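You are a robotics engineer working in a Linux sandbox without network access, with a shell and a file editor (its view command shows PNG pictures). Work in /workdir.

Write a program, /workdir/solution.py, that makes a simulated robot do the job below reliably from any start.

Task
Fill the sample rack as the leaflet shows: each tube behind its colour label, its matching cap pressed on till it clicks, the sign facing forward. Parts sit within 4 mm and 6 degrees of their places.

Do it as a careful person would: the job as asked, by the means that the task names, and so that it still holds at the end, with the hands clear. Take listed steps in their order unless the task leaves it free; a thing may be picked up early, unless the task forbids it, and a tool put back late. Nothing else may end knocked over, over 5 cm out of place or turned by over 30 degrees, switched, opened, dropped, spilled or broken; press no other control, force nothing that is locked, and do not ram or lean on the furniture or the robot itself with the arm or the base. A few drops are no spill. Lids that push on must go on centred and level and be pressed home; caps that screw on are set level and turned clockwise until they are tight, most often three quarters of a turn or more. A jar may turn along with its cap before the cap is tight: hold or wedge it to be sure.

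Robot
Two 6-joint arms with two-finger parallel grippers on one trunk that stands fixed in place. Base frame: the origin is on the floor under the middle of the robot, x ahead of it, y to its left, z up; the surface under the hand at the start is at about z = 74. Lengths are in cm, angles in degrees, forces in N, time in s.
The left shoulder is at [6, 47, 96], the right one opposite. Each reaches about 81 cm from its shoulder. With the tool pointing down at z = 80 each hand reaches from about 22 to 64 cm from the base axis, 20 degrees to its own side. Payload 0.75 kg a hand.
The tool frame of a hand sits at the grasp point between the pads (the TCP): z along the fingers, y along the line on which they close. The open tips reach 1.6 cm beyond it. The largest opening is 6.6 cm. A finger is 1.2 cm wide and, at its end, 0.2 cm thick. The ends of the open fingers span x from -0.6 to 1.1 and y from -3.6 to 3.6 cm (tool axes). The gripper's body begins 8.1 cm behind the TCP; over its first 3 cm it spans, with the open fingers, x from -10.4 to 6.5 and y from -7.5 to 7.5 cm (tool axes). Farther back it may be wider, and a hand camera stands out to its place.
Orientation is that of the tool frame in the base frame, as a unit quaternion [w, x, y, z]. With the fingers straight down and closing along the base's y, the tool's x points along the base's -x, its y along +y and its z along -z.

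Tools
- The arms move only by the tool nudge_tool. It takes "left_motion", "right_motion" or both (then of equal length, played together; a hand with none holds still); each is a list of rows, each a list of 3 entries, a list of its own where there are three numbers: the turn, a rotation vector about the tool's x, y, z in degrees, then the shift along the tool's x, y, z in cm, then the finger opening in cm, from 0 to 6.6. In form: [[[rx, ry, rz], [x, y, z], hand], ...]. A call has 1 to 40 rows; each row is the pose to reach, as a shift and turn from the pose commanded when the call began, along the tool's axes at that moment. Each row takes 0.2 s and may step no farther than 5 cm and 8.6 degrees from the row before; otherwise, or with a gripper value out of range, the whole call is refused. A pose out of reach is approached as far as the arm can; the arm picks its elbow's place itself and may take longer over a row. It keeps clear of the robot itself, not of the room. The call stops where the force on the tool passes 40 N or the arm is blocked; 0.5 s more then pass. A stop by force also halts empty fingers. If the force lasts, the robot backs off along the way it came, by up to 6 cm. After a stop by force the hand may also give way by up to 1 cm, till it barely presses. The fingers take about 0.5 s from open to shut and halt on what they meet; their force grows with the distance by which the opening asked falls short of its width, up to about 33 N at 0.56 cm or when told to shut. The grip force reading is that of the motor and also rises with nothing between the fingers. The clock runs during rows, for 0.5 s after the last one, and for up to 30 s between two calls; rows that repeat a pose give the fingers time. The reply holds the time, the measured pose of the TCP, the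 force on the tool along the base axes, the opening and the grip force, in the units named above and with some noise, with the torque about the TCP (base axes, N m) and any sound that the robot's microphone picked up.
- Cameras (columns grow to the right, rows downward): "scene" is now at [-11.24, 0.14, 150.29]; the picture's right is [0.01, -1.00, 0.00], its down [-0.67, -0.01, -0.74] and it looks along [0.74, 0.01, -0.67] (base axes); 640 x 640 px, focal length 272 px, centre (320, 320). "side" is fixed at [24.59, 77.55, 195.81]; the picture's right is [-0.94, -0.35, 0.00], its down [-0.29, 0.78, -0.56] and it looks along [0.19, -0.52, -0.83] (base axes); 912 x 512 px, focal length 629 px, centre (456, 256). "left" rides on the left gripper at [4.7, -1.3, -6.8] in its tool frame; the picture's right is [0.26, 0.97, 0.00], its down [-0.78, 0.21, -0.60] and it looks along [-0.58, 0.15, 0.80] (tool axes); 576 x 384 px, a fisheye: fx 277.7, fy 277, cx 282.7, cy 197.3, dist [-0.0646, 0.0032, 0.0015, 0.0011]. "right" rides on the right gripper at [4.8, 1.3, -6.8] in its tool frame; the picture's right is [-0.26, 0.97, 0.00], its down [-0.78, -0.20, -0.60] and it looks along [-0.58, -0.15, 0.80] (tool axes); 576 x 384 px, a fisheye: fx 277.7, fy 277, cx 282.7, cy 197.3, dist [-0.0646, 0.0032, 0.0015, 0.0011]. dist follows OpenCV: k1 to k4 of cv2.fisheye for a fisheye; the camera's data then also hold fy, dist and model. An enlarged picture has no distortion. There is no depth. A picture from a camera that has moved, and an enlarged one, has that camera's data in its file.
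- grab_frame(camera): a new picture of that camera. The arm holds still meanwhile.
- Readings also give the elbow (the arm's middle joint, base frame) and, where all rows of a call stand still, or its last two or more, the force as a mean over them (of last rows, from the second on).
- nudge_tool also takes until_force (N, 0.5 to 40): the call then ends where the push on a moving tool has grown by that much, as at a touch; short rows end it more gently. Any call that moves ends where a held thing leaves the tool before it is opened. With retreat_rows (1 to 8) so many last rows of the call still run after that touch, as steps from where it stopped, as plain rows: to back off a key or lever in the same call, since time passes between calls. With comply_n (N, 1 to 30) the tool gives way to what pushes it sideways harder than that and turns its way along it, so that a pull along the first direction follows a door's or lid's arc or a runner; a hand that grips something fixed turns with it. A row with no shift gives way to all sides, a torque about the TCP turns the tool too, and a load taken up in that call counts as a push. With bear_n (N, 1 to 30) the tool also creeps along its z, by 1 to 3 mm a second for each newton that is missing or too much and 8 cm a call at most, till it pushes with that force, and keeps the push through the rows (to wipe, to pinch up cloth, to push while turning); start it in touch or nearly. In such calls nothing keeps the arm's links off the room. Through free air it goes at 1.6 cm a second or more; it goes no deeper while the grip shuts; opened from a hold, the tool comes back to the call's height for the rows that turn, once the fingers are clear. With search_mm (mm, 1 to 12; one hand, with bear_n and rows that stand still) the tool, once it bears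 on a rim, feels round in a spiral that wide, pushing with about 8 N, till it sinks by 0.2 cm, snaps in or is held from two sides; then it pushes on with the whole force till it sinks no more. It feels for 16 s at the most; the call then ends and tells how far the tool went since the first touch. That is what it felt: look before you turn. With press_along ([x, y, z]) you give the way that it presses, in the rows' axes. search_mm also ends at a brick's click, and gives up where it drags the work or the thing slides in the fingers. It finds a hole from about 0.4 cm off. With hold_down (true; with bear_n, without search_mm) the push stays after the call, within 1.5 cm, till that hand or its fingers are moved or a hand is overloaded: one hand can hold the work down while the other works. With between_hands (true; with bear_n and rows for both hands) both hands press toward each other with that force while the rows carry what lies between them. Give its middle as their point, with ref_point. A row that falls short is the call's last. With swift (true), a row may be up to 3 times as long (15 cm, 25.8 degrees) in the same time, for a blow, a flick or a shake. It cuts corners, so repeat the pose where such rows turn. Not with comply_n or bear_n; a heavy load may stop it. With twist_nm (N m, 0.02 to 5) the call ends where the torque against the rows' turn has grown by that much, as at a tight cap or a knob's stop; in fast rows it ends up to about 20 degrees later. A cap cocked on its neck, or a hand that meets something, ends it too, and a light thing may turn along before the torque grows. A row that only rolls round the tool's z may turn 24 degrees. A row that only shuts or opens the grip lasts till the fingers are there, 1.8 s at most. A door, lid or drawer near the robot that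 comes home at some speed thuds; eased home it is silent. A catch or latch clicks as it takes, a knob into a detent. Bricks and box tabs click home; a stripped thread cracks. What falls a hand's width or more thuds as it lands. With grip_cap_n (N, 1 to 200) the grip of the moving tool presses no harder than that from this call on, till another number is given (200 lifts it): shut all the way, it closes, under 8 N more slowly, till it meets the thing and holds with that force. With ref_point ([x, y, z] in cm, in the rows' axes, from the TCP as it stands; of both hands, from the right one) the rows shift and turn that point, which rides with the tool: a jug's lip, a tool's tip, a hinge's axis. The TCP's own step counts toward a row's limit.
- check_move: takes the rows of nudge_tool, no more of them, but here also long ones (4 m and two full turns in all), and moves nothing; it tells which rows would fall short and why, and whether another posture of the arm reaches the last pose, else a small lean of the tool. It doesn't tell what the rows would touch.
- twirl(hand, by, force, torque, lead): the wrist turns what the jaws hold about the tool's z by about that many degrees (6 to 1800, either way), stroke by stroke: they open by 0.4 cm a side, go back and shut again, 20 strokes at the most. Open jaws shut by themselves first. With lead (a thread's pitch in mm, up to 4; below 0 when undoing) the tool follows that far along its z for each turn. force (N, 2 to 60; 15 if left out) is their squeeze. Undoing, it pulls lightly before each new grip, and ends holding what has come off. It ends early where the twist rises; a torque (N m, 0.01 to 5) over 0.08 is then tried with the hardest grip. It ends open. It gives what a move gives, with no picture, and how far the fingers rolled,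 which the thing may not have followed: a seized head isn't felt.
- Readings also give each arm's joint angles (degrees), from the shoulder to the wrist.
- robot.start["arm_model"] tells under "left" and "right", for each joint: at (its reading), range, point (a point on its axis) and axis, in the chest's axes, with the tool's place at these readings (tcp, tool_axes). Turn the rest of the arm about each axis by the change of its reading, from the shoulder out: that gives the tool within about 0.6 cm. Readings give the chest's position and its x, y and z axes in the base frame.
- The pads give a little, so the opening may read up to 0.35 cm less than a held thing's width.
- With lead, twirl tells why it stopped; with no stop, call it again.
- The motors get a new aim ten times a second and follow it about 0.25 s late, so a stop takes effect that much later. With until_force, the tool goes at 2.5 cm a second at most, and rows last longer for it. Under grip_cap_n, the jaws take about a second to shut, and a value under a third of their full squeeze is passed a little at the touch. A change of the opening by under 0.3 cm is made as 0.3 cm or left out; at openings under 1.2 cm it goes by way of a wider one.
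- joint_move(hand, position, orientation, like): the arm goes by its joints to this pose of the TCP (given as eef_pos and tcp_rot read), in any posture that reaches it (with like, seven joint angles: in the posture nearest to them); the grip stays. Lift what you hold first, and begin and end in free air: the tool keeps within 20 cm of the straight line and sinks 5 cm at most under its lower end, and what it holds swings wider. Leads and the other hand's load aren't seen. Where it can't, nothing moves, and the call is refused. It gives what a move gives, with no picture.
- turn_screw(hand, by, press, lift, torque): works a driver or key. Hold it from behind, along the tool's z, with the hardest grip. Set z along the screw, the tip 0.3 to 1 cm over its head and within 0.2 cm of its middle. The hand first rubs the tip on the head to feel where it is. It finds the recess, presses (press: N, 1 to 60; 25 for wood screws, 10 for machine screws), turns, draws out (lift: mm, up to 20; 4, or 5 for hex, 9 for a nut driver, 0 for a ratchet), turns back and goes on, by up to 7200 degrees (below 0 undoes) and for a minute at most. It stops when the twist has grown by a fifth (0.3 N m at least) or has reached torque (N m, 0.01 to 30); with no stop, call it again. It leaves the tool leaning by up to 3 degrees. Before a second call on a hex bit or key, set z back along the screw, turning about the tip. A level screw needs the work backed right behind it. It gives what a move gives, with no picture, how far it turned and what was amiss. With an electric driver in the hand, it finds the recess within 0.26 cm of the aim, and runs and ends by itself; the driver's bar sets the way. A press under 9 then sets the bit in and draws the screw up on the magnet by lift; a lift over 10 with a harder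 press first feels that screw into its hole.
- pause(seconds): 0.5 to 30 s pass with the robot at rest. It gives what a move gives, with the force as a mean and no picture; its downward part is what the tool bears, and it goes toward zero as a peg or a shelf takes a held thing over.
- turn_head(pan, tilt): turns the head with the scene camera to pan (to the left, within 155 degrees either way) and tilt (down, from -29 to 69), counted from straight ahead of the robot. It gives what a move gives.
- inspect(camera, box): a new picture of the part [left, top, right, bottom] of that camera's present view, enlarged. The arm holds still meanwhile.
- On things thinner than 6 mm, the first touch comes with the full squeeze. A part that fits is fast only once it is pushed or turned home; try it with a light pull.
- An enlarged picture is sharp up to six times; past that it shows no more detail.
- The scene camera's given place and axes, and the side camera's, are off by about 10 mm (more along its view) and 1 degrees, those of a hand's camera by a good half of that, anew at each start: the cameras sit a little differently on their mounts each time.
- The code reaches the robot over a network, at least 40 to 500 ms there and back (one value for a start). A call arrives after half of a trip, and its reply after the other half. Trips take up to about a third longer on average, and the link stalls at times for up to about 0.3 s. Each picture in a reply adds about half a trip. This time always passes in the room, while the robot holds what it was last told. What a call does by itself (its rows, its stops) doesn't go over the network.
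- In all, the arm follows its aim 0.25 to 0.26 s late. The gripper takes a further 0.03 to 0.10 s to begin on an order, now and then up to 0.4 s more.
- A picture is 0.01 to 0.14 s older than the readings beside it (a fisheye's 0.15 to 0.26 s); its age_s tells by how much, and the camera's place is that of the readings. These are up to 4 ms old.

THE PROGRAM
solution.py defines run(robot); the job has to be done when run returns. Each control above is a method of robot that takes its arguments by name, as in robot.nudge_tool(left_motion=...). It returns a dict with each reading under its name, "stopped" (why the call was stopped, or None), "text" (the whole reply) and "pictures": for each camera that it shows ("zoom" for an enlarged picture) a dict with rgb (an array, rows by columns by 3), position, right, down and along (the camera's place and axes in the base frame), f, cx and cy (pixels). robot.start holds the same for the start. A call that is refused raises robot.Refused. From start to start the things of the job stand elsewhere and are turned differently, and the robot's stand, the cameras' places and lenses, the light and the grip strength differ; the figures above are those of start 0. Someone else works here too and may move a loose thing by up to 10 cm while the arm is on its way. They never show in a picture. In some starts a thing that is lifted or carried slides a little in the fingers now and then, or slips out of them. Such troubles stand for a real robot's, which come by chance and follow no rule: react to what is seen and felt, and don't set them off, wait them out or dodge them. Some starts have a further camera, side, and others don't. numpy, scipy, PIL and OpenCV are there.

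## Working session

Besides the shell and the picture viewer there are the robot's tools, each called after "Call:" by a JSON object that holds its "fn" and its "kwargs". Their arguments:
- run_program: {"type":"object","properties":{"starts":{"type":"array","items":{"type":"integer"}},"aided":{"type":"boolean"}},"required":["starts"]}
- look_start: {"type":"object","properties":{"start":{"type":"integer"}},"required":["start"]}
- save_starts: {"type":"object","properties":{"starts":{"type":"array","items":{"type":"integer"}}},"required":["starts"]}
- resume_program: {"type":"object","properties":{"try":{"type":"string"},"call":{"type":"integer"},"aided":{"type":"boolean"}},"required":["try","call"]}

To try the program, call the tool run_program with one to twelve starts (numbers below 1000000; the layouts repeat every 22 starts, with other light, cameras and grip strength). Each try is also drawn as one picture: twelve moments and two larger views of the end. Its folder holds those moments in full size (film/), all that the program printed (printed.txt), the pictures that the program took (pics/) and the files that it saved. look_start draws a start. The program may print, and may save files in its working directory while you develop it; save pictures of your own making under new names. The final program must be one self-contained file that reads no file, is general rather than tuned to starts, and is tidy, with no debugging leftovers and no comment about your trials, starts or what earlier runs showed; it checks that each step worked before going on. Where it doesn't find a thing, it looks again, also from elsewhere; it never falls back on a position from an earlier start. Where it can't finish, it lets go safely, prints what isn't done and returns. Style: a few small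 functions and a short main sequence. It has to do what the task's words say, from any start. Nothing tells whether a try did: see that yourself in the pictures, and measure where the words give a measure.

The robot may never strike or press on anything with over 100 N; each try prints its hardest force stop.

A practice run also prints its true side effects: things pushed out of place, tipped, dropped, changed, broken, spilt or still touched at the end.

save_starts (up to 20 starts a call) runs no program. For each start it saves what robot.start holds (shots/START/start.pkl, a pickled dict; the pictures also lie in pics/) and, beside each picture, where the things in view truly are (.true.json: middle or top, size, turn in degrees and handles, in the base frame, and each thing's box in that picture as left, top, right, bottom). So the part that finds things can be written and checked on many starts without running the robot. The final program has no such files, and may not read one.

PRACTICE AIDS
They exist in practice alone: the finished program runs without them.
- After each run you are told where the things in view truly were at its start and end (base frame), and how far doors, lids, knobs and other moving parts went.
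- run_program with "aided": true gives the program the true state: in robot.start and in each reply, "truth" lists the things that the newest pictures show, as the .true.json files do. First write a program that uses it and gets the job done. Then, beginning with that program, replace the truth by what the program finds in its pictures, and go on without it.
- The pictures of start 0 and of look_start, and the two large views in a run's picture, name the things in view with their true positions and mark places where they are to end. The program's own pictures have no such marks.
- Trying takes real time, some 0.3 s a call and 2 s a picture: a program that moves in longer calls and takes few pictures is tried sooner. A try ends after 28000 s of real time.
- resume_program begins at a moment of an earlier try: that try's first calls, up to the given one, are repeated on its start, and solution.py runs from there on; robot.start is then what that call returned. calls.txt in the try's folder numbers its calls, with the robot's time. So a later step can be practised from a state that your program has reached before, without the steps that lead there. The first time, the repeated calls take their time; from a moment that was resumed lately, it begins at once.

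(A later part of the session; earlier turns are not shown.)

Call:
{"fn": "run_program", "kwargs": {"starts": [131,132,133,134,135,136,137,138,139,140,141]}}

```text
start 131: the program ran to its end; ended at 1201 s after 844 calls; force stops 0; side effects: none; picture: runs/055_start131/film.png
truly, at the start (base frame, cm): sample rack middle [57.6, 9.7, 79.9], turned -85.0 degrees; black button tube middle [53.2, 51.2, 78.8], turned -83.0 degrees; red button tube middle [61.3, -15.3, 78.8], turned -61.0 degrees; blue button tube middle [51.2, 37.8, 78.8], turned -59.0 degrees; yellow button tube middle [64.1, -27.5, 78.8], turned -77.0 degrees; green button tube middle [53.5, 43.2, 78.8], turned -92.0 degrees; pink button tube middle [64.0, -21.5, 78.8], turned -115.0 degrees; orange button tube middle [42.2, 24.0, 78.8], turned 123.0 degrees; purple button tube middle [40.4, -4.1, 78.8], turned -93.0 degrees; header sign middle [62.8, 39.8, 79.2], turned -112.0 degrees; black tube cap middle [33.0, -10.2, 75.0], turned 134.0 degrees; red tube cap middle [36.0, 36.0, 75.0], turned 61.0 degrees; blue tube cap middle [48.7, -34.6, 75.0], turned 170.0 degrees; yellow tube cap middle [51.8, 31.7, 75.0], turned -17.0 degrees; green tube cap middle [44.0, -14.9, 75.0], turned 53.0 degrees; pink tube cap middle [42.6, 35.4, 75.0], turned -47.0 degrees
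truly, at the end (base frame, cm): sample rack middle [35.2, 0.2, 79.9], turned -86.0 degrees; black button tube middle [29.9, 11.3, 79.8], turned -80.0 degrees; red button tube middle [30.4, 4.7, 79.8], turned -57.0 degrees; blue button tube middle [30.8, -1.7, 79.8], turned -51.0 degrees; yellow button tube middle [31.3, -8.3, 79.8], turned -29.0 degrees; green button tube middle [36.6, 8.4, 83.0], turned -38.0 degrees; pink button tube middle [37.0, 2.0, 83.0], turned -141.0 degrees; orange button tube middle [37.4, -4.6, 83.0], turned 108.0 degrees; purple button tube middle [37.9, -11.1, 83.0], turned -118.0 degrees; header sign middle [41.5, 0.7, 88.7], turned -86.0 degrees; black tube cap middle [29.9, 11.3, 84.4], turned -157.0 degrees; red tube cap middle [30.4, 4.7, 84.4], turned 79.0 degrees; blue tube cap middle [30.8, -1.7, 84.4], turned 164.0 degrees; yellow tube cap middle [31.3, -8.3, 84.4], turned -107.0 degrees; green tube cap middle [36.6, 8.4, 87.6], turned 34.0 degrees; pink tube cap middle [37.0, 2.0, 87.6], turned -125.0 degrees
the yellow tube has slid in the fingers
the sign has slid in the fingers
The rack is filled.

start 132: the program ran to its end; ended at 1408 s after 833 calls; force stops 0; side effects: none; picture: runs/055_start132/film.png
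truly, at the start (base frame, cm): sample rack middle [62.8, 12.1, 79.9], turned -89.0 degrees; black button tube middle [54.6, 50.3, 78.8], turned -45.0 degrees; red button tube middle [58.9, -15.2, 78.8], turned -67.0 degrees; blue button tube middle [43.3, 25.5, 78.8], turned -112.0 degrees; yellow button tube middle [61.2, -24.4, 78.8], turned -121.0 degrees; green button tube middle [61.0, 32.2, 78.8], turned -62.0 degrees; pink button tube middle [50.3, -30.8, 78.8], turned -87.0 degrees; orange button tube middle [50.6, 18.1, 78.8], turned -106.0 degrees; purple button tube middle [51.7, -20.2, 78.8], turned -67.0 degrees; header sign middle [69.6, 41.2, 79.2], turned -59.0 degrees; black tube cap middle [33.7, -10.8, 75.0], turned 140.0 degrees; red tube cap middle [53.0, 39.3, 75.0], turned -5.0 degrees; blue tube cap middle [54.1, -36.6, 75.0], turned -163.0 degrees; yellow tube cap middle [49.8, 28.9, 75.0], turned -116.0 degrees; green tube cap middle [44.4, -10.3, 75.0], turned -124.0 degrees; pink tube cap middle [37.5, 32.1, 75.0], turned -45.0 degrees
truly, at the end (base frame, cm): sample rack middle [36.6, -0.4, 79.9], turned -91.0 degrees; black button tube middle [32.3, 11.0, 79.8], turned -73.0 degrees; red button tube middle [32.2, 4.5, 79.8], turned -65.0 degrees; blue button tube middle [32.1, -2.0, 79.8], turned -78.0 degrees; yellow button tube middle [31.9, -8.5, 79.8], turned -106.0 degrees; green button tube middle [38.7, 7.7, 83.0], turned -51.0 degrees; pink button tube middle [38.4, 1.1, 83.0], turned -102.0 degrees; orange button tube middle [38.4, -5.4, 83.0], turned -124.0 degrees; purple button tube middle [38.4, -11.8, 83.0], turned -78.0 degrees; header sign middle [42.8, -0.4, 88.7], turned -91.0 degrees; black tube cap middle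 [32.3, 11.0, 84.4], turned -170.0 degrees; red tube cap middle [32.2, 4.5, 84.4], turned 9.0 degrees; blue tube cap middle [32.1, -2.0, 84.4], turned -141.0 degrees; yellow tube cap middle [31.9, -8.5, 84.4], turned -36.0 degrees; green tube cap middle [38.7, 7.7, 87.6], turned 12.0 degrees; pink tube cap middle [38.4, 1.1, 87.6], turned -65.0 degrees
The rack is filled.

start 133: the program ran to its end; ended at 1222 s after 841 calls; force stops 0; side effects: none; picture: runs/055_start133/film.png
truly, at the start (base frame, cm): sample rack middle [62.4, 6.0, 79.9], turned 6.0 degrees; black button tube middle [58.9, 35.0, 78.8], turned -91.0 degrees; red button tube middle [53.6, -18.2, 78.8], turned 66.0 degrees; blue button tube middle [51.4, 26.6, 78.8], turned -124.0 degrees; yellow button tube middle [63.4, -24.8, 78.8], turned -62.0 degrees; green button tube middle [61.0, 28.4, 78.8], turned -84.0 degrees; pink button tube middle [59.6, -39.1, 78.8], turned -111.0 degrees; orange button tube middle [52.9, 21.0, 78.8], turned -63.0 degrees; purple button tube middle [52.2, -31.5, 78.8], turned -112.0 degrees; header sign middle [68.5, 32.2, 79.2], turned -79.0 degrees; black tube cap middle [35.9, -23.9, 75.0], turned 125.0 degrees; red tube cap middle [51.3, 33.6, 75.0], turned -42.0 degrees; blue tube cap middle [37.6, -40.9, 75.0], turned 122.0 degrees; yellow tube cap middle [34.5, 12.2, 75.0], turned -77.0 degrees; green tube cap middle [32.8, -10.3, 75.0], turned 106.0 degrees; pink tube cap middle [43.6, 23.8, 75.0], turned -61.0 degrees
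truly, at the end (base frame, cm): sample rack middle [34.8, -0.6, 79.9], turned -89.0 degrees; black button tube middle [30.1, 10.7, 79.8], turned -91.0 degrees; red button tube middle [30.2, 4.2, 79.8], turned 57.0 degrees; blue button tube middle [30.4, -2.3, 79.8], turned -100.0 degrees; yellow button tube middle [30.4, -8.8, 79.8], turned -56.0 degrees; green button tube middle [36.6, 7.7, 83.0], turned -54.0 degrees; pink button tube middle [36.7, 1.2, 83.0], turned -90.0 degrees; orange button tube middle [36.7, -5.4, 83.0], turned -47.0 degrees; purple button tube middle [37.0, -11.9, 83.0], turned -113.0 degrees; header sign middle [41.1, -0.4, 88.7], turned -89.0 degrees; black tube cap middle [30.1, 10.7, 84.4], turned 64.0 degrees; red tube cap middle [30.2, 4.2, 84.4], turned -22.0 degrees; blue tube cap middle [30.4, -2.3, 84.4], turned -148.0 degrees; yellow tube cap middle [30.4, -8.8, 84.4], turned -27.0 degrees; green tube cap middle [36.6, 7.7, 87.6], turned 37.0 degrees; pink tube cap middle [36.7, 1.2, 87.6], turned 60.0 degrees
The rack is filled.

start 134: the program ran to its end; ended at 1170 s after 789 calls; force stops 0; side effects: none; picture: runs/055_start134/film.png
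truly, at the start (base frame, cm): sample rack middle [58.0, 10.0, 79.9], turned -95.0 degrees; black button tube middle [52.2, 49.6, 78.8], turned -55.0 degrees; red button tube middle [41.4, -2.2, 78.8], turned -120.0 degrees; blue button tube middle [52.1, 38.1, 78.8], turned -64.0 degrees; yellow button tube middle [63.0, -13.3, 78.8], turned -127.0 degrees; green button tube middle [51.8, 44.1, 78.8], turned -81.0 degrees; pink button tube middle [58.8, -35.9, 78.8], turned -54.0 degrees; orange button tube middle [51.9, 32.5, 78.8], turned -82.0 degrees; purple button tube middle [54.5, -9.3, 78.8], turned -103.0 degrees; header sign middle [63.1, 41.5, 79.2], turned -60.0 degrees; black tube cap middle [52.7, -16.6, 75.0], turned 122.0 degrees; red tube cap middle [39.1, 44.8, 75.0], turned -167.0 degrees; blue tube cap middle [40.0, -34.3, 75.0], turned -139.0 degrees; yellow tube cap middle [35.2, 21.1, 75.0], turned -66.0 degrees; green tube cap middle [45.4, -9.7, 75.0], turned 57.0 degrees; pink tube cap middle [44.6, 25.0, 75.0], turned -43.0 degrees
truly, at the end (base frame, cm): sample rack middle [35.6, -0.8, 79.9], turned -88.0 degrees; black button tube middle [30.8, 10.4, 79.8], turned -61.0 degrees; red button tube middle [31.1, 3.8, 79.8], turned -167.0 degrees; blue button tube middle [31.2, -2.6, 79.8], turned -54.0 degrees; yellow button tube middle [31.4, -9.2, 79.8], turned -132.0 degrees; green button tube middle [37.2, 7.3, 83.0], turned -135.0 degrees; pink button tube middle [37.4, 0.8, 83.0], turned -31.0 degrees; orange button tube middle [37.6, -5.7, 83.0], turned -144.0 degrees; purple button tube middle [38.0, -12.2, 83.0], turned -96.0 degrees; header sign middle [42.0, -0.6, 88.7], turned -88.0 degrees; black tube cap middle [30.8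, 10.4, 84.4], turned 83.0 degrees; red tube cap middle [31.1, 3.8, 84.4], turned -167.0 degrees; blue tube cap middle [31.2, -2.6, 84.4], turned 169.0 degrees; yellow tube cap middle [31.4, -9.2, 84.4], turned -155.0 degrees; green tube cap middle [37.2, 7.3, 87.6], turned -94.0 degrees; pink tube cap middle [37.4, 0.8, 87.6], turned -95.0 degrees
the pink cap has been moved
The rack is filled.

start 135: the program ran to its end; ended at 1127 s after 770 calls; force stops 0; side effects: none; picture: runs/055_start135/film.png
truly, at the start (base frame, cm): sample rack middle [61.9, -9.2, 79.9], turned -99.0 degrees; black button tube middle [56.8, 30.2, 78.8], turned 147.0 degrees; red button tube middle [46.6, -24.4, 78.8], turned -110.0 degrees; blue button tube middle [61.3, 20.0, 78.8], turned -88.0 degrees; yellow button tube middle [54.5, -31.4, 78.8], turned -88.0 degrees; green button tube middle [53.4, 23.6, 78.8], turned -55.0 degrees; pink button tube middle [52.6, -47.3, 78.8], turned -88.0 degrees; orange button tube middle [62.1, 11.6, 78.8], turned -85.0 degrees; purple button tube middle [63.6, -39.0, 78.8], turned -94.0 degrees; header sign middle [72.8, 18.2, 79.2], turned -76.0 degrees; black tube cap middle [51.6, -40.4, 75.0], turned 111.0 degrees; red tube cap middle [35.4, 12.9, 75.0], turned 21.0 degrees; blue tube cap middle [37.2, -45.8, 75.0], turned -147.0 degrees; yellow tube cap middle [39.2, -0.6, 75.0], turned -73.0 degrees; green tube cap middle [43.9, -32.0, 75.0], turned 60.0 degrees; pink tube cap middle [44.4, 20.4, 75.0], turned -41.0 degrees
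truly, at the end (base frame, cm): sample rack middle [35.5, -1.2, 79.9], turned -87.0 degrees; black button tube middle [30.5, 9.9, 79.8], turned 156.0 degrees; red button tube middle [30.7, 3.5, 79.8], turned -120.0 degrees; blue button tube middle [31.1, -3.1, 79.8], turned -52.0 degrees; yellow button tube middle [31.3, -9.6, 79.8], turned -76.0 degrees; green button tube middle [36.9, 7.1, 83.0], turned -76.0 degrees; pink button tube middle [37.2, 0.5, 83.0], turned -76.0 degrees; orange button tube middle [37.6, -6.0, 83.0], turned -43.0 degrees; purple button tube middle [38.0, -12.5, 83.0], turned -76.0 degrees; header sign middle [41.7, -0.8, 88.7], turned -87.0 degrees; black tube cap middle [30.5, 9.9, 84.4], turned 101.0 degrees; red tube cap middle [30.7, 3.5, 84.4], turned 73.0 degrees; blue tube cap middle [31.1, -3.1, 84.4], turned -136.0 degrees; yellow tube cap middle [31.3, -9.6, 84.4], turned -64.0 degrees; green tube cap middle [36.9, 7.1, 87.6], turned 37.0 degrees; pink tube cap middle [37.2, 0.5, 87.6], turned -2.0 degrees
the green cap does not go home
The rack is filled.

start 136: the program ran to its end; ended at 1349 s after 932 calls; force stops 0; side effects: none; picture: runs/055_start136/film.png
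truly, at the start (base frame, cm): sample rack middle [62.2, 14.3, 79.9], turned 2.0 degrees; black button tube middle [60.5, 42.1, 78.8], turned -57.0 degrees; red button tube middle [63.4, -14.9, 78.8], turned -90.0 degrees; blue button tube middle [43.3, 23.7, 78.8], turned -71.0 degrees; yellow button tube middle [59.3, -28.9, 78.8], turned 52.0 degrees; green button tube middle [59.8, 36.7, 78.8], turned -110.0 degrees; pink button tube middle [58.5, -17.9, 78.8], turned -97.0 degrees; orange button tube middle [41.2, 17.0, 78.8], turned -67.0 degrees; purple button tube middle [42.4, -4.9, 78.8], turned -125.0 degrees; header sign middle [73.4, 34.5, 79.2], turned -122.0 degrees; black tube cap middle [58.0, -12.5, 75.0], turned 75.0 degrees; red tube cap middle [39.2, 30.1, 75.0], turned -3.0 degrees; blue tube cap middle [34.8, -20.2, 75.0], turned 54.0 degrees; yellow tube cap middle [48.9, 26.1, 75.0], turned -120.0 degrees; green tube cap middle [32.1, -0.9, 75.0], turned 60.0 degrees; pink tube cap middle [50.7, 34.7, 75.0], turned -88.0 degrees
truly, at the end (base frame, cm): sample rack middle [36.9, -1.8, 79.9], turned -89.0 degrees; black button tube middle [32.2, 9.4, 79.8], turned -64.0 degrees; red button tube middle [32.2, 3.1, 79.8], turned -100.0 degrees; blue button tube middle [32.5, -3.6, 79.8], turned -38.0 degrees; yellow button tube middle [32.5, -10.1, 79.8], turned 64.0 degrees; green button tube middle [38.7, 6.3, 83.0], turned 180.0 degrees; pink button tube middle [38.7, -0.2, 83.0], turned -97.0 degrees; orange button tube middle [38.9, -6.7, 83.0], turned -175.0 degrees; purple button tube middle [39.1, -13.2, 83.0], turned -146.0 degrees; header sign middle [43.2, -1.7, 88.7], turned -89.0 degrees; black tube cap middle [32.2, 9.4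, 84.4], turned -95.0 degrees; red tube cap middle [32.2, 3.1, 84.4], turned 26.0 degrees; blue tube cap middle [32.5, -3.6, 84.4], turned -6.0 degrees; yellow tube cap middle [32.5, -10.1, 84.4], turned -108.0 degrees; green tube cap middle [38.7, 6.3, 87.6], turned -172.0 degrees; pink tube cap middle [38.7, -0.2, 87.6], turned -78.0 degrees
The rack is filled.

start 137: the program ran to its end; ended at 1434 s after 755 calls; force stops 0; side effects: none; picture: runs/055_start137/film.png
truly, at the start (base frame, cm): sample rack middle [61.9, -10.8, 79.9], turned -101.0 degrees; black button tube middle [58.2, 34.7, 78.8], turned -61.0 degrees; red button tube middle [64.0, -34.2, 78.8], turned -90.0 degrees; blue button tube middle [52.4, 18.9, 78.8], turned -94.0 degrees; yellow button tube middle [62.4, -44.9, 78.8], turned -54.0 degrees; green button tube middle [57.3, 27.6, 78.8], turned -112.0 degrees; pink button tube middle [61.6, -54.8, 78.8], turned -108.0 degrees; orange button tube middle [46.4, 5.8, 78.8], turned -98.0 degrees; purple button tube middle [54.1, -37.0, 78.8], turned -56.0 degrees; header sign middle [64.0, 15.3, 79.2], turned -51.0 degrees; black tube cap middle [48.4, -37.1, 75.0], turned 105.0 degrees; red tube cap middle [37.5, 23.5, 75.0], turned -23.0 degrees; blue tube cap middle [36.1, -48.4, 75.0], turned 153.0 degrees; yellow tube cap middle [32.6, 1.2, 75.0], turned -59.0 degrees; green tube cap middle [47.2, -25.5, 75.0], turned 71.0 degrees; pink tube cap middle [47.4, 20.4, 75.0], turned -97.0 degrees
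truly, at the end (base frame, cm): sample rack middle [35.7, -1.3, 79.9], turned -91.0 degrees; black button tube middle [31.4, 10.1, 79.8], turned -57.0 degrees; red button tube middle [31.2, 3.6, 79.8], turned -72.0 degrees; blue button tube middle [31.1, -2.8, 79.8], turned -78.0 degrees; yellow button tube middle [31.0, -9.4, 79.8], turned -25.0 degrees; green button tube middle [37.6, 6.8, 83.0], turned -62.0 degrees; pink button tube middle [37.6, 0.3, 83.0], turned -79.0 degrees; orange button tube middle [37.4, -6.2, 83.0], turned -127.0 degrees; purple button tube middle [37.4, -12.7, 83.0], turned -56.0 degrees; header sign middle [42.0, -1.4, 88.7], turned -91.0 degrees; black tube cap middle [31.4, 10.1, 84.4], turned -175.0 degrees; red tube cap middle [31.2, 3.6, 84.4], turned 55.0 degrees; blue tube cap middle [31.1, -2.8, 84.4], turned -99.0 degrees; yellow tube cap middle [31.0, -9.4, 84.4], turned 13.0 degrees; green tube cap middle [37.6, 6.8, 87.6], turned 112.0 degrees; pink tube cap middle [37.6, 0.3, 87.6], turned -87.0 degrees
The rack is filled.

start 138: the program ran to its end; ended at 1264 s after 787 calls; force stops 0; side effects: none; picture: runs/055_start138/film.png
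truly, at the start (base frame, cm): sample rack middle [61.2, -11.1, 79.9], turned -74.0 degrees; black button tube middle [61.7, 27.5, 78.8], turned -119.0 degrees; red button tube middle [45.9, -20.8, 78.8], turned -110.0 degrees; blue button tube middle [61.5, 19.6, 78.8], turned -45.0 degrees; yellow button tube middle [63.1, -35.2, 78.8], turned -126.0 degrees; green button tube middle [51.2, 17.2, 78.8], turned -75.0 degrees; pink button tube middle [52.5, -43.1, 78.8], turned -96.0 degrees; orange button tube middle [53.0, 12.3, 78.8], turned -89.0 degrees; purple button tube middle [52.5, -31.1, 78.8], turned -127.0 degrees; header sign middle [69.4, 17.9, 79.2], turned -110.0 degrees; black tube cap middle [37.9, -27.6, 75.0], turned 134.0 degrees; red tube cap middle [38.6, 21.5, 75.0], turned -37.0 degrees; blue tube cap middle [36.7, -38.7, 75.0], turned -137.0 degrees; yellow tube cap middle [36.1, 7.1, 75.0], turned -66.0 degrees; green tube cap middle [45.1, -33.6, 75.0], turned 64.0 degrees; pink tube cap middle [53.1, 24.1, 75.0], turned -65.0 degrees
truly, at the end (base frame, cm): sample rack middle [36.8, -2.7, 79.9], turned -89.0 degrees; black button tube middle [32.2, 8.6, 79.8], turned -92.0 degrees; red button tube middle [32.2, 2.1, 79.8], turned -101.0 degrees; blue button tube middle [32.2, -4.4, 79.8], turned -30.0 degrees; yellow button tube middle [32.4, -10.9, 79.8], turned -100.0 degrees; green button tube middle [38.5, 5.5, 83.0], turned -51.0 degrees; pink button tube middle [38.6, -1.1, 83.0], turned -48.0 degrees; orange button tube middle [38.7, -7.5, 83.0], turned -44.0 degrees; purple button tube middle [38.9, -14.1, 83.0], turned -115.0 degrees; header sign middle [43.0, -2.5, 88.7], turned -89.0 degrees; black tube cap middle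 [32.2, 8.6, 84.4], turned 74.0 degrees; red tube cap middle [32.2, 2.1, 84.4], turned -45.0 degrees; blue tube cap middle [32.2, -4.4, 84.4], turned 164.0 degrees; yellow tube cap middle [32.4, -10.9, 84.4], turned -145.0 degrees; green tube cap middle [38.5, 5.5, 87.6], turned 155.0 degrees; pink tube cap middle [38.6, -1.1, 87.6], turned -78.0 degrees
the pink cap has been moved
The rack is filled.

start 139: the program ran to its end; ended at 1228 s after 689 calls; force stops 0; side effects: none; picture: runs/055_start139/film.png
truly, at the start (base frame, cm): sample rack middle [54.4, -0.1, 79.9], turned -96.0 degrees; black button tube middle [62.2, 27.5, 78.8], turned -89.0 degrees; red button tube middle [65.6, -22.7, 78.8], turned -66.0 degrees; blue button tube middle [59.7, 32.5, 78.8], turned -76.0 degrees; yellow button tube middle [52.1, -36.1, 78.8], turned 3.0 degrees; green button tube middle [53.4, 29.8, 78.8], turned -119.0 degrees; pink button tube middle [65.0, -31.8, 78.8], turned 16.0 degrees; orange button tube middle [61.6, 22.1, 78.8], turned -118.0 degrees; purple button tube middle [52.5, -29.0, 78.8], turned -114.0 degrees; header sign middle [77.7, 27.5, 79.2], turned -111.0 degrees; black tube cap middle [36.4, -24.4, 75.0], turned 117.0 degrees; red tube cap middle [38.5, 28.9, 75.0], turned -15.0 degrees; blue tube cap middle [57.8, -33.6, 75.0], turned -7.0 degrees; yellow tube cap middle [41.0, 16.0, 75.0], turned -83.0 degrees; green tube cap middle [50.2, -23.2, 75.0], turned 107.0 degrees; pink tube cap middle [47.1, 32.7, 75.0], turned -16.0 degrees
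truly, at the end (base frame, cm): sample rack middle [36.2, -0.9, 79.9], turned -89.0 degrees; black button tube middle [31.5, 10.3, 79.8], turned -36.0 degrees; red button tube middle [31.6, 3.8, 79.8], turned -67.0 degrees; blue button tube middle [31.7, -2.6, 79.8], turned -78.0 degrees; yellow button tube middle [31.9, -9.2, 79.8], turned 7.0 degrees; green button tube middle [38.0, 7.2, 83.0], turned -109.0 degrees; pink button tube middle [38.0, 0.7, 83.0], turned 36.0 degrees; orange button tube middle [38.2, -5.8, 83.0], turned -57.0 degrees; purple button tube middle [38.5, -12.3, 83.0], turned -141.0 degrees; header sign middle [42.6, -0.6, 88.7], turned -89.0 degrees; black tube cap middle [31.5, 10.3, 84.4], turned 67.0 degrees; red tube cap middle [31.6, 3.8, 84.4], turned 15.0 degrees; blue tube cap middle [31.7, -2.6, 84.4], turned 33.0 degrees; yellow tube cap middle [31.9, -9.2, 84.4], turned -125.0 degrees; green tube cap middle [38.0, 7.2, 87.6], turned 127.0 degrees; pink tube cap middle [38.0, 0.7, 87.6], turned -26.0 degrees
The rack is filled.

start 140: the program ran to its end; ended at 1250 s after 859 calls; force stops 0; side effects: none; picture: runs/055_start140/film.png
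truly, at the start (base frame, cm): sample rack middle [60.0, -10.4, 79.9], turned -102.0 degrees; black button tube middle [59.3, 24.6, 78.8], turned -80.0 degrees; red button tube middle [63.5, -33.9, 78.8], turned -67.0 degrees; blue button tube middle [58.8, 17.4, 78.8], turned -15.0 degrees; yellow button tube middle [52.5, -44.8, 78.8], turned 134.0 degrees; green button tube middle [52.3, 17.6, 78.8], turned -86.0 degrees; pink button tube middle [63.8, -43.0, 78.8], turned -84.0 degrees; orange button tube middle [51.1, 11.4, 78.8], turned -75.0 degrees; purple button tube middle [58.4, -37.2, 78.8], turned -59.0 degrees; header sign middle [66.7, 20.0, 79.2], turned -96.0 degrees; black tube cap middle [52.7, -30.2, 75.0], turned 109.0 degrees; red tube cap middle [51.1, 28.1, 75.0], turned 8.0 degrees; blue tube cap middle [32.3, -39.2, 75.0], turned -170.0 degrees; yellow tube cap middle [44.8, 2.1, 75.0], turned -118.0 degrees; green tube cap middle [41.5, -22.1, 75.0], turned 47.0 degrees; pink tube cap middle [35.4, 11.9, 75.0], turned -33.0 degrees
truly, at the end (base frame, cm): sample rack middle [35.6, -2.2, 79.9], turned -88.0 degrees; black button tube middle [30.8, 9.0, 79.8], turned -32.0 degrees; red button tube middle [30.9, 2.5, 79.8], turned -53.0 degrees; blue button tube middle [31.1, -4.0, 79.8], turned 6.0 degrees; yellow button tube middle [31.3, -10.4, 79.8], turned -169.0 degrees; green button tube middle [37.2, 6.1, 83.0], turned -73.0 degrees; pink button tube middle [37.4, -0.5, 83.0], turned -45.0 degrees; orange button tube middle [37.6, -7.0, 83.0], turned 58.0 degrees; purple button tube middle [37.9, -13.5, 83.0], turned -36.0 degrees; header sign middle [41.8, -1.8, 88.7], turned -88.0 degrees; black tube cap middle [30.8,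 9.0, 84.4], turned 159.0 degrees; red tube cap middle [30.9, 2.5, 84.4], turned -3.0 degrees; blue tube cap middle [31.1, -4.0, 84.4], turned 120.0 degrees; yellow tube cap middle [31.3, -10.4, 84.4], turned 92.0 degrees; green tube cap middle [37.2, 6.1, 87.6], turned 127.0 degrees; pink tube cap middle [37.4, -0.5, 87.6], turned -35.0 degrees
the green cap has been moved
The rack is filled.

start 141: the program ran to its end; ended at 1168 s after 768 calls; force stops 0; side effects: none; picture: runs/055_start141/film.png
truly, at the start (base frame, cm): sample rack middle [55.4, 1.4, 79.9], turned -94.0 degrees; black button tube middle [58.3, 38.0, 78.8], turned -128.0 degrees; red button tube middle [61.9, -26.5, 78.8], turned 12.0 degrees; blue button tube middle [60.1, 21.5, 78.8], turned -57.0 degrees; yellow button tube middle [62.3, -38.5, 78.8], turned -72.0 degrees; green button tube middle [66.0, 37.1, 78.8], turned -120.0 degrees; pink button tube middle [59.0, -32.8, 78.8], turned -110.0 degrees; orange button tube middle [43.0, 7.2, 78.8], turned -100.0 degrees; purple button tube middle [56.8, -19.5, 78.8], turned -76.0 degrees; header sign middle [77.4, 23.0, 79.2], turned -127.0 degrees; black tube cap middle [56.1, -26.2, 75.0], turned 62.0 degrees; red tube cap middle [45.7, 35.5, 75.0], turned -39.0 degrees; blue tube cap middle [37.6, -33.8, 75.0], turned 80.0 degrees; yellow tube cap middle [34.0, 12.6, 75.0], turned -91.0 degrees; green tube cap middle [42.3, -9.9, 75.0], turned 47.0 degrees; pink tube cap middle [40.4, 22.3, 75.0], turned -115.0 degrees
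truly, at the end (base frame, cm): sample rack middle [36.2, -0.9, 79.9], turned -92.0 degrees; black button tube middle [32.1, 10.6, 79.8], turned -125.0 degrees; red button tube middle [31.9, 4.1, 79.8], turned 26.0 degrees; blue button tube middle [31.6, -2.3, 79.8], turned -49.0 degrees; yellow button tube middle [31.4, -8.9, 79.8], turned -55.0 degrees; green button tube middle [38.4, 7.2, 83.0], turned -154.0 degrees; pink button tube middle [38.0, 0.7, 83.0], turned -79.0 degrees; orange button tube middle [37.9, -5.8, 83.0], turned -91.0 degrees; purple button tube middle [37.8, -12.4, 83.0], turned -61.0 degrees; header sign middle [42.5, -1.1, 88.7], turned -92.0 degrees; black tube cap middle [32.1, 10.6, 84.4], turned 82.0 degrees; red tube cap middle [31.9, 4.1, 84.4], turned -59.0 degrees; blue tube cap middle [31.6, -2.3, 84.4], turned 168.0 degrees; yellow tube cap middle [31.4, -8.9, 84.4], turned -155.0 degrees; green tube cap middle [38.4, 7.2, 87.6], turned 87.0 degrees; pink tube cap middle [38.0, 0.7, 87.6], turned -95.0 degrees
The rack is filled.
```

```bash
cd /workdir && ls runs/055_start131 runs/055_start131/film; tail -3 runs/055_start131/calls.txt | cut -c1-200; ls runs/055_start131/pics | sort -n | tail -8
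```

```text
runs/055_start131:
calls.txt
film
film.png
pics
printed.txt
solution.py

runs/055_start131/film:
00_0s.png
01_48s.png
02_82s.png
03_137s.png
04_193s.png
05_300s.png
06_412s.png
07_600s.png
08_704s.png
09_867s.png
10_1012s.png
11_1201s.png
842 1200.7 s inspect
843 1200.8 s inspect
844 1201.0 s inspect
902_zoom.json
902_zoom.png
903_zoom.json
903_zoom.png
904_zoom.json
904_zoom.png
905_zoom.json
905_zoom.png
```

View /workdir/runs/055_start131/film.png

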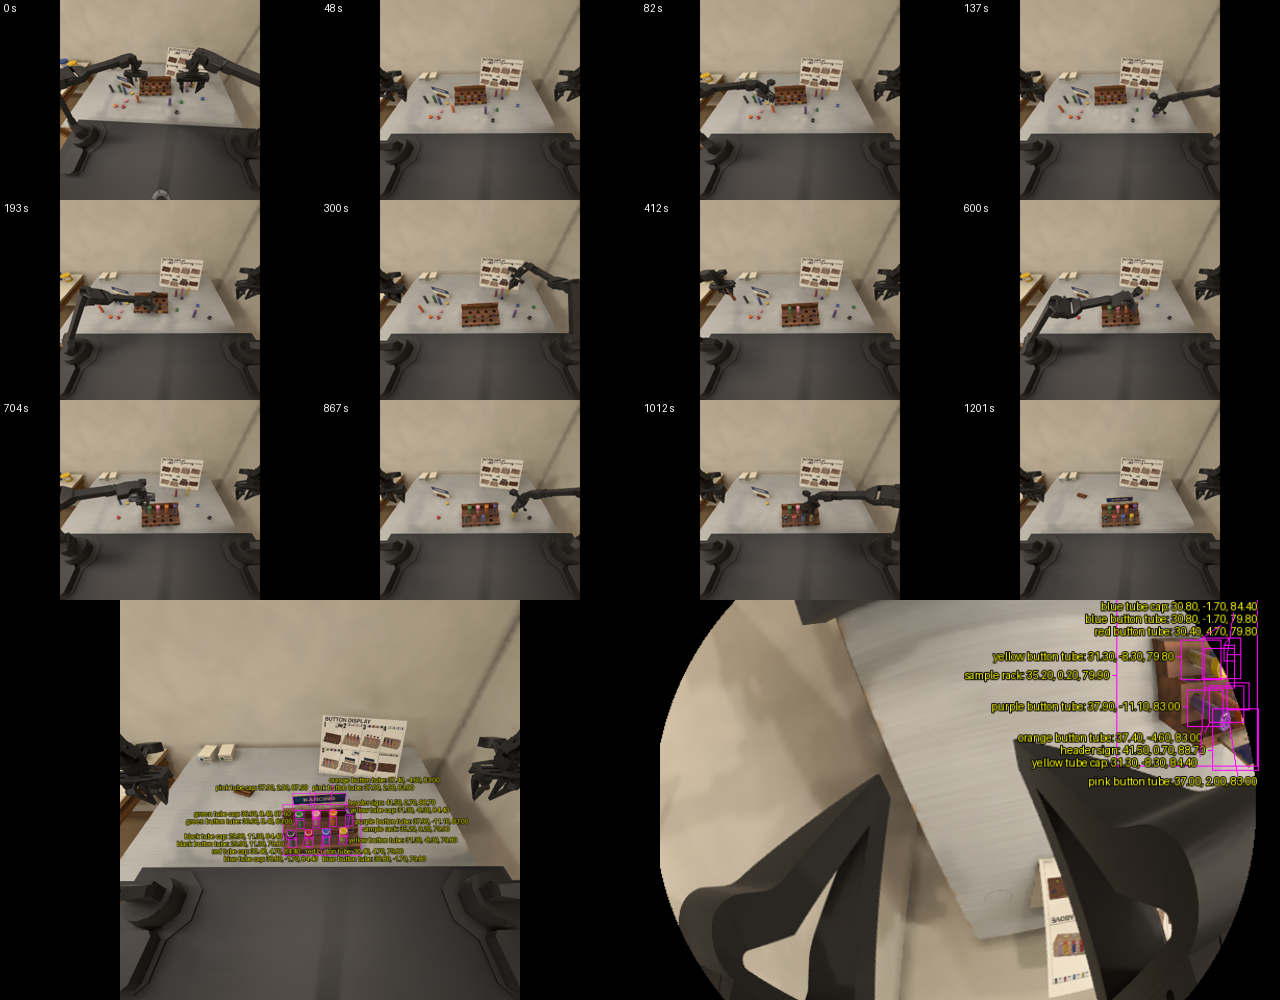

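```bash
cd /workdir && cat > ends.py <<'E'
import sys,glob,cv2,numpy as np
ims=[]
for d in sorted(glob.glob(f'runs/{sys.argv[1]}_start*')):
    f=sorted(glob.glob(d+'/pics/*_zoom.png'),key=lambda f:int(f.split('/')[-1].split('_')[0]))[-1]
    im=cv2.imread(f); h,w=im.shape[:2]; im=cv2.resize(im[int(.22*h):int(.92*h),int(.1*w):int(.9*w)],(500,437),interpolation=cv2.INTER_AREA)
    cv2.putText(im,d.split('start')[1],(5,25),0,.9,(0,0,255),2); ims.append(im)
ims+=[ims[0]*0]*(-len(ims)%4)
cv2.imwrite('v/m.png',np.vstack([np.hstack(ims[i:i+4]) for i in range(0,len(ims),4)]))
E
python ends.py 055
```

```text
(no output)
```

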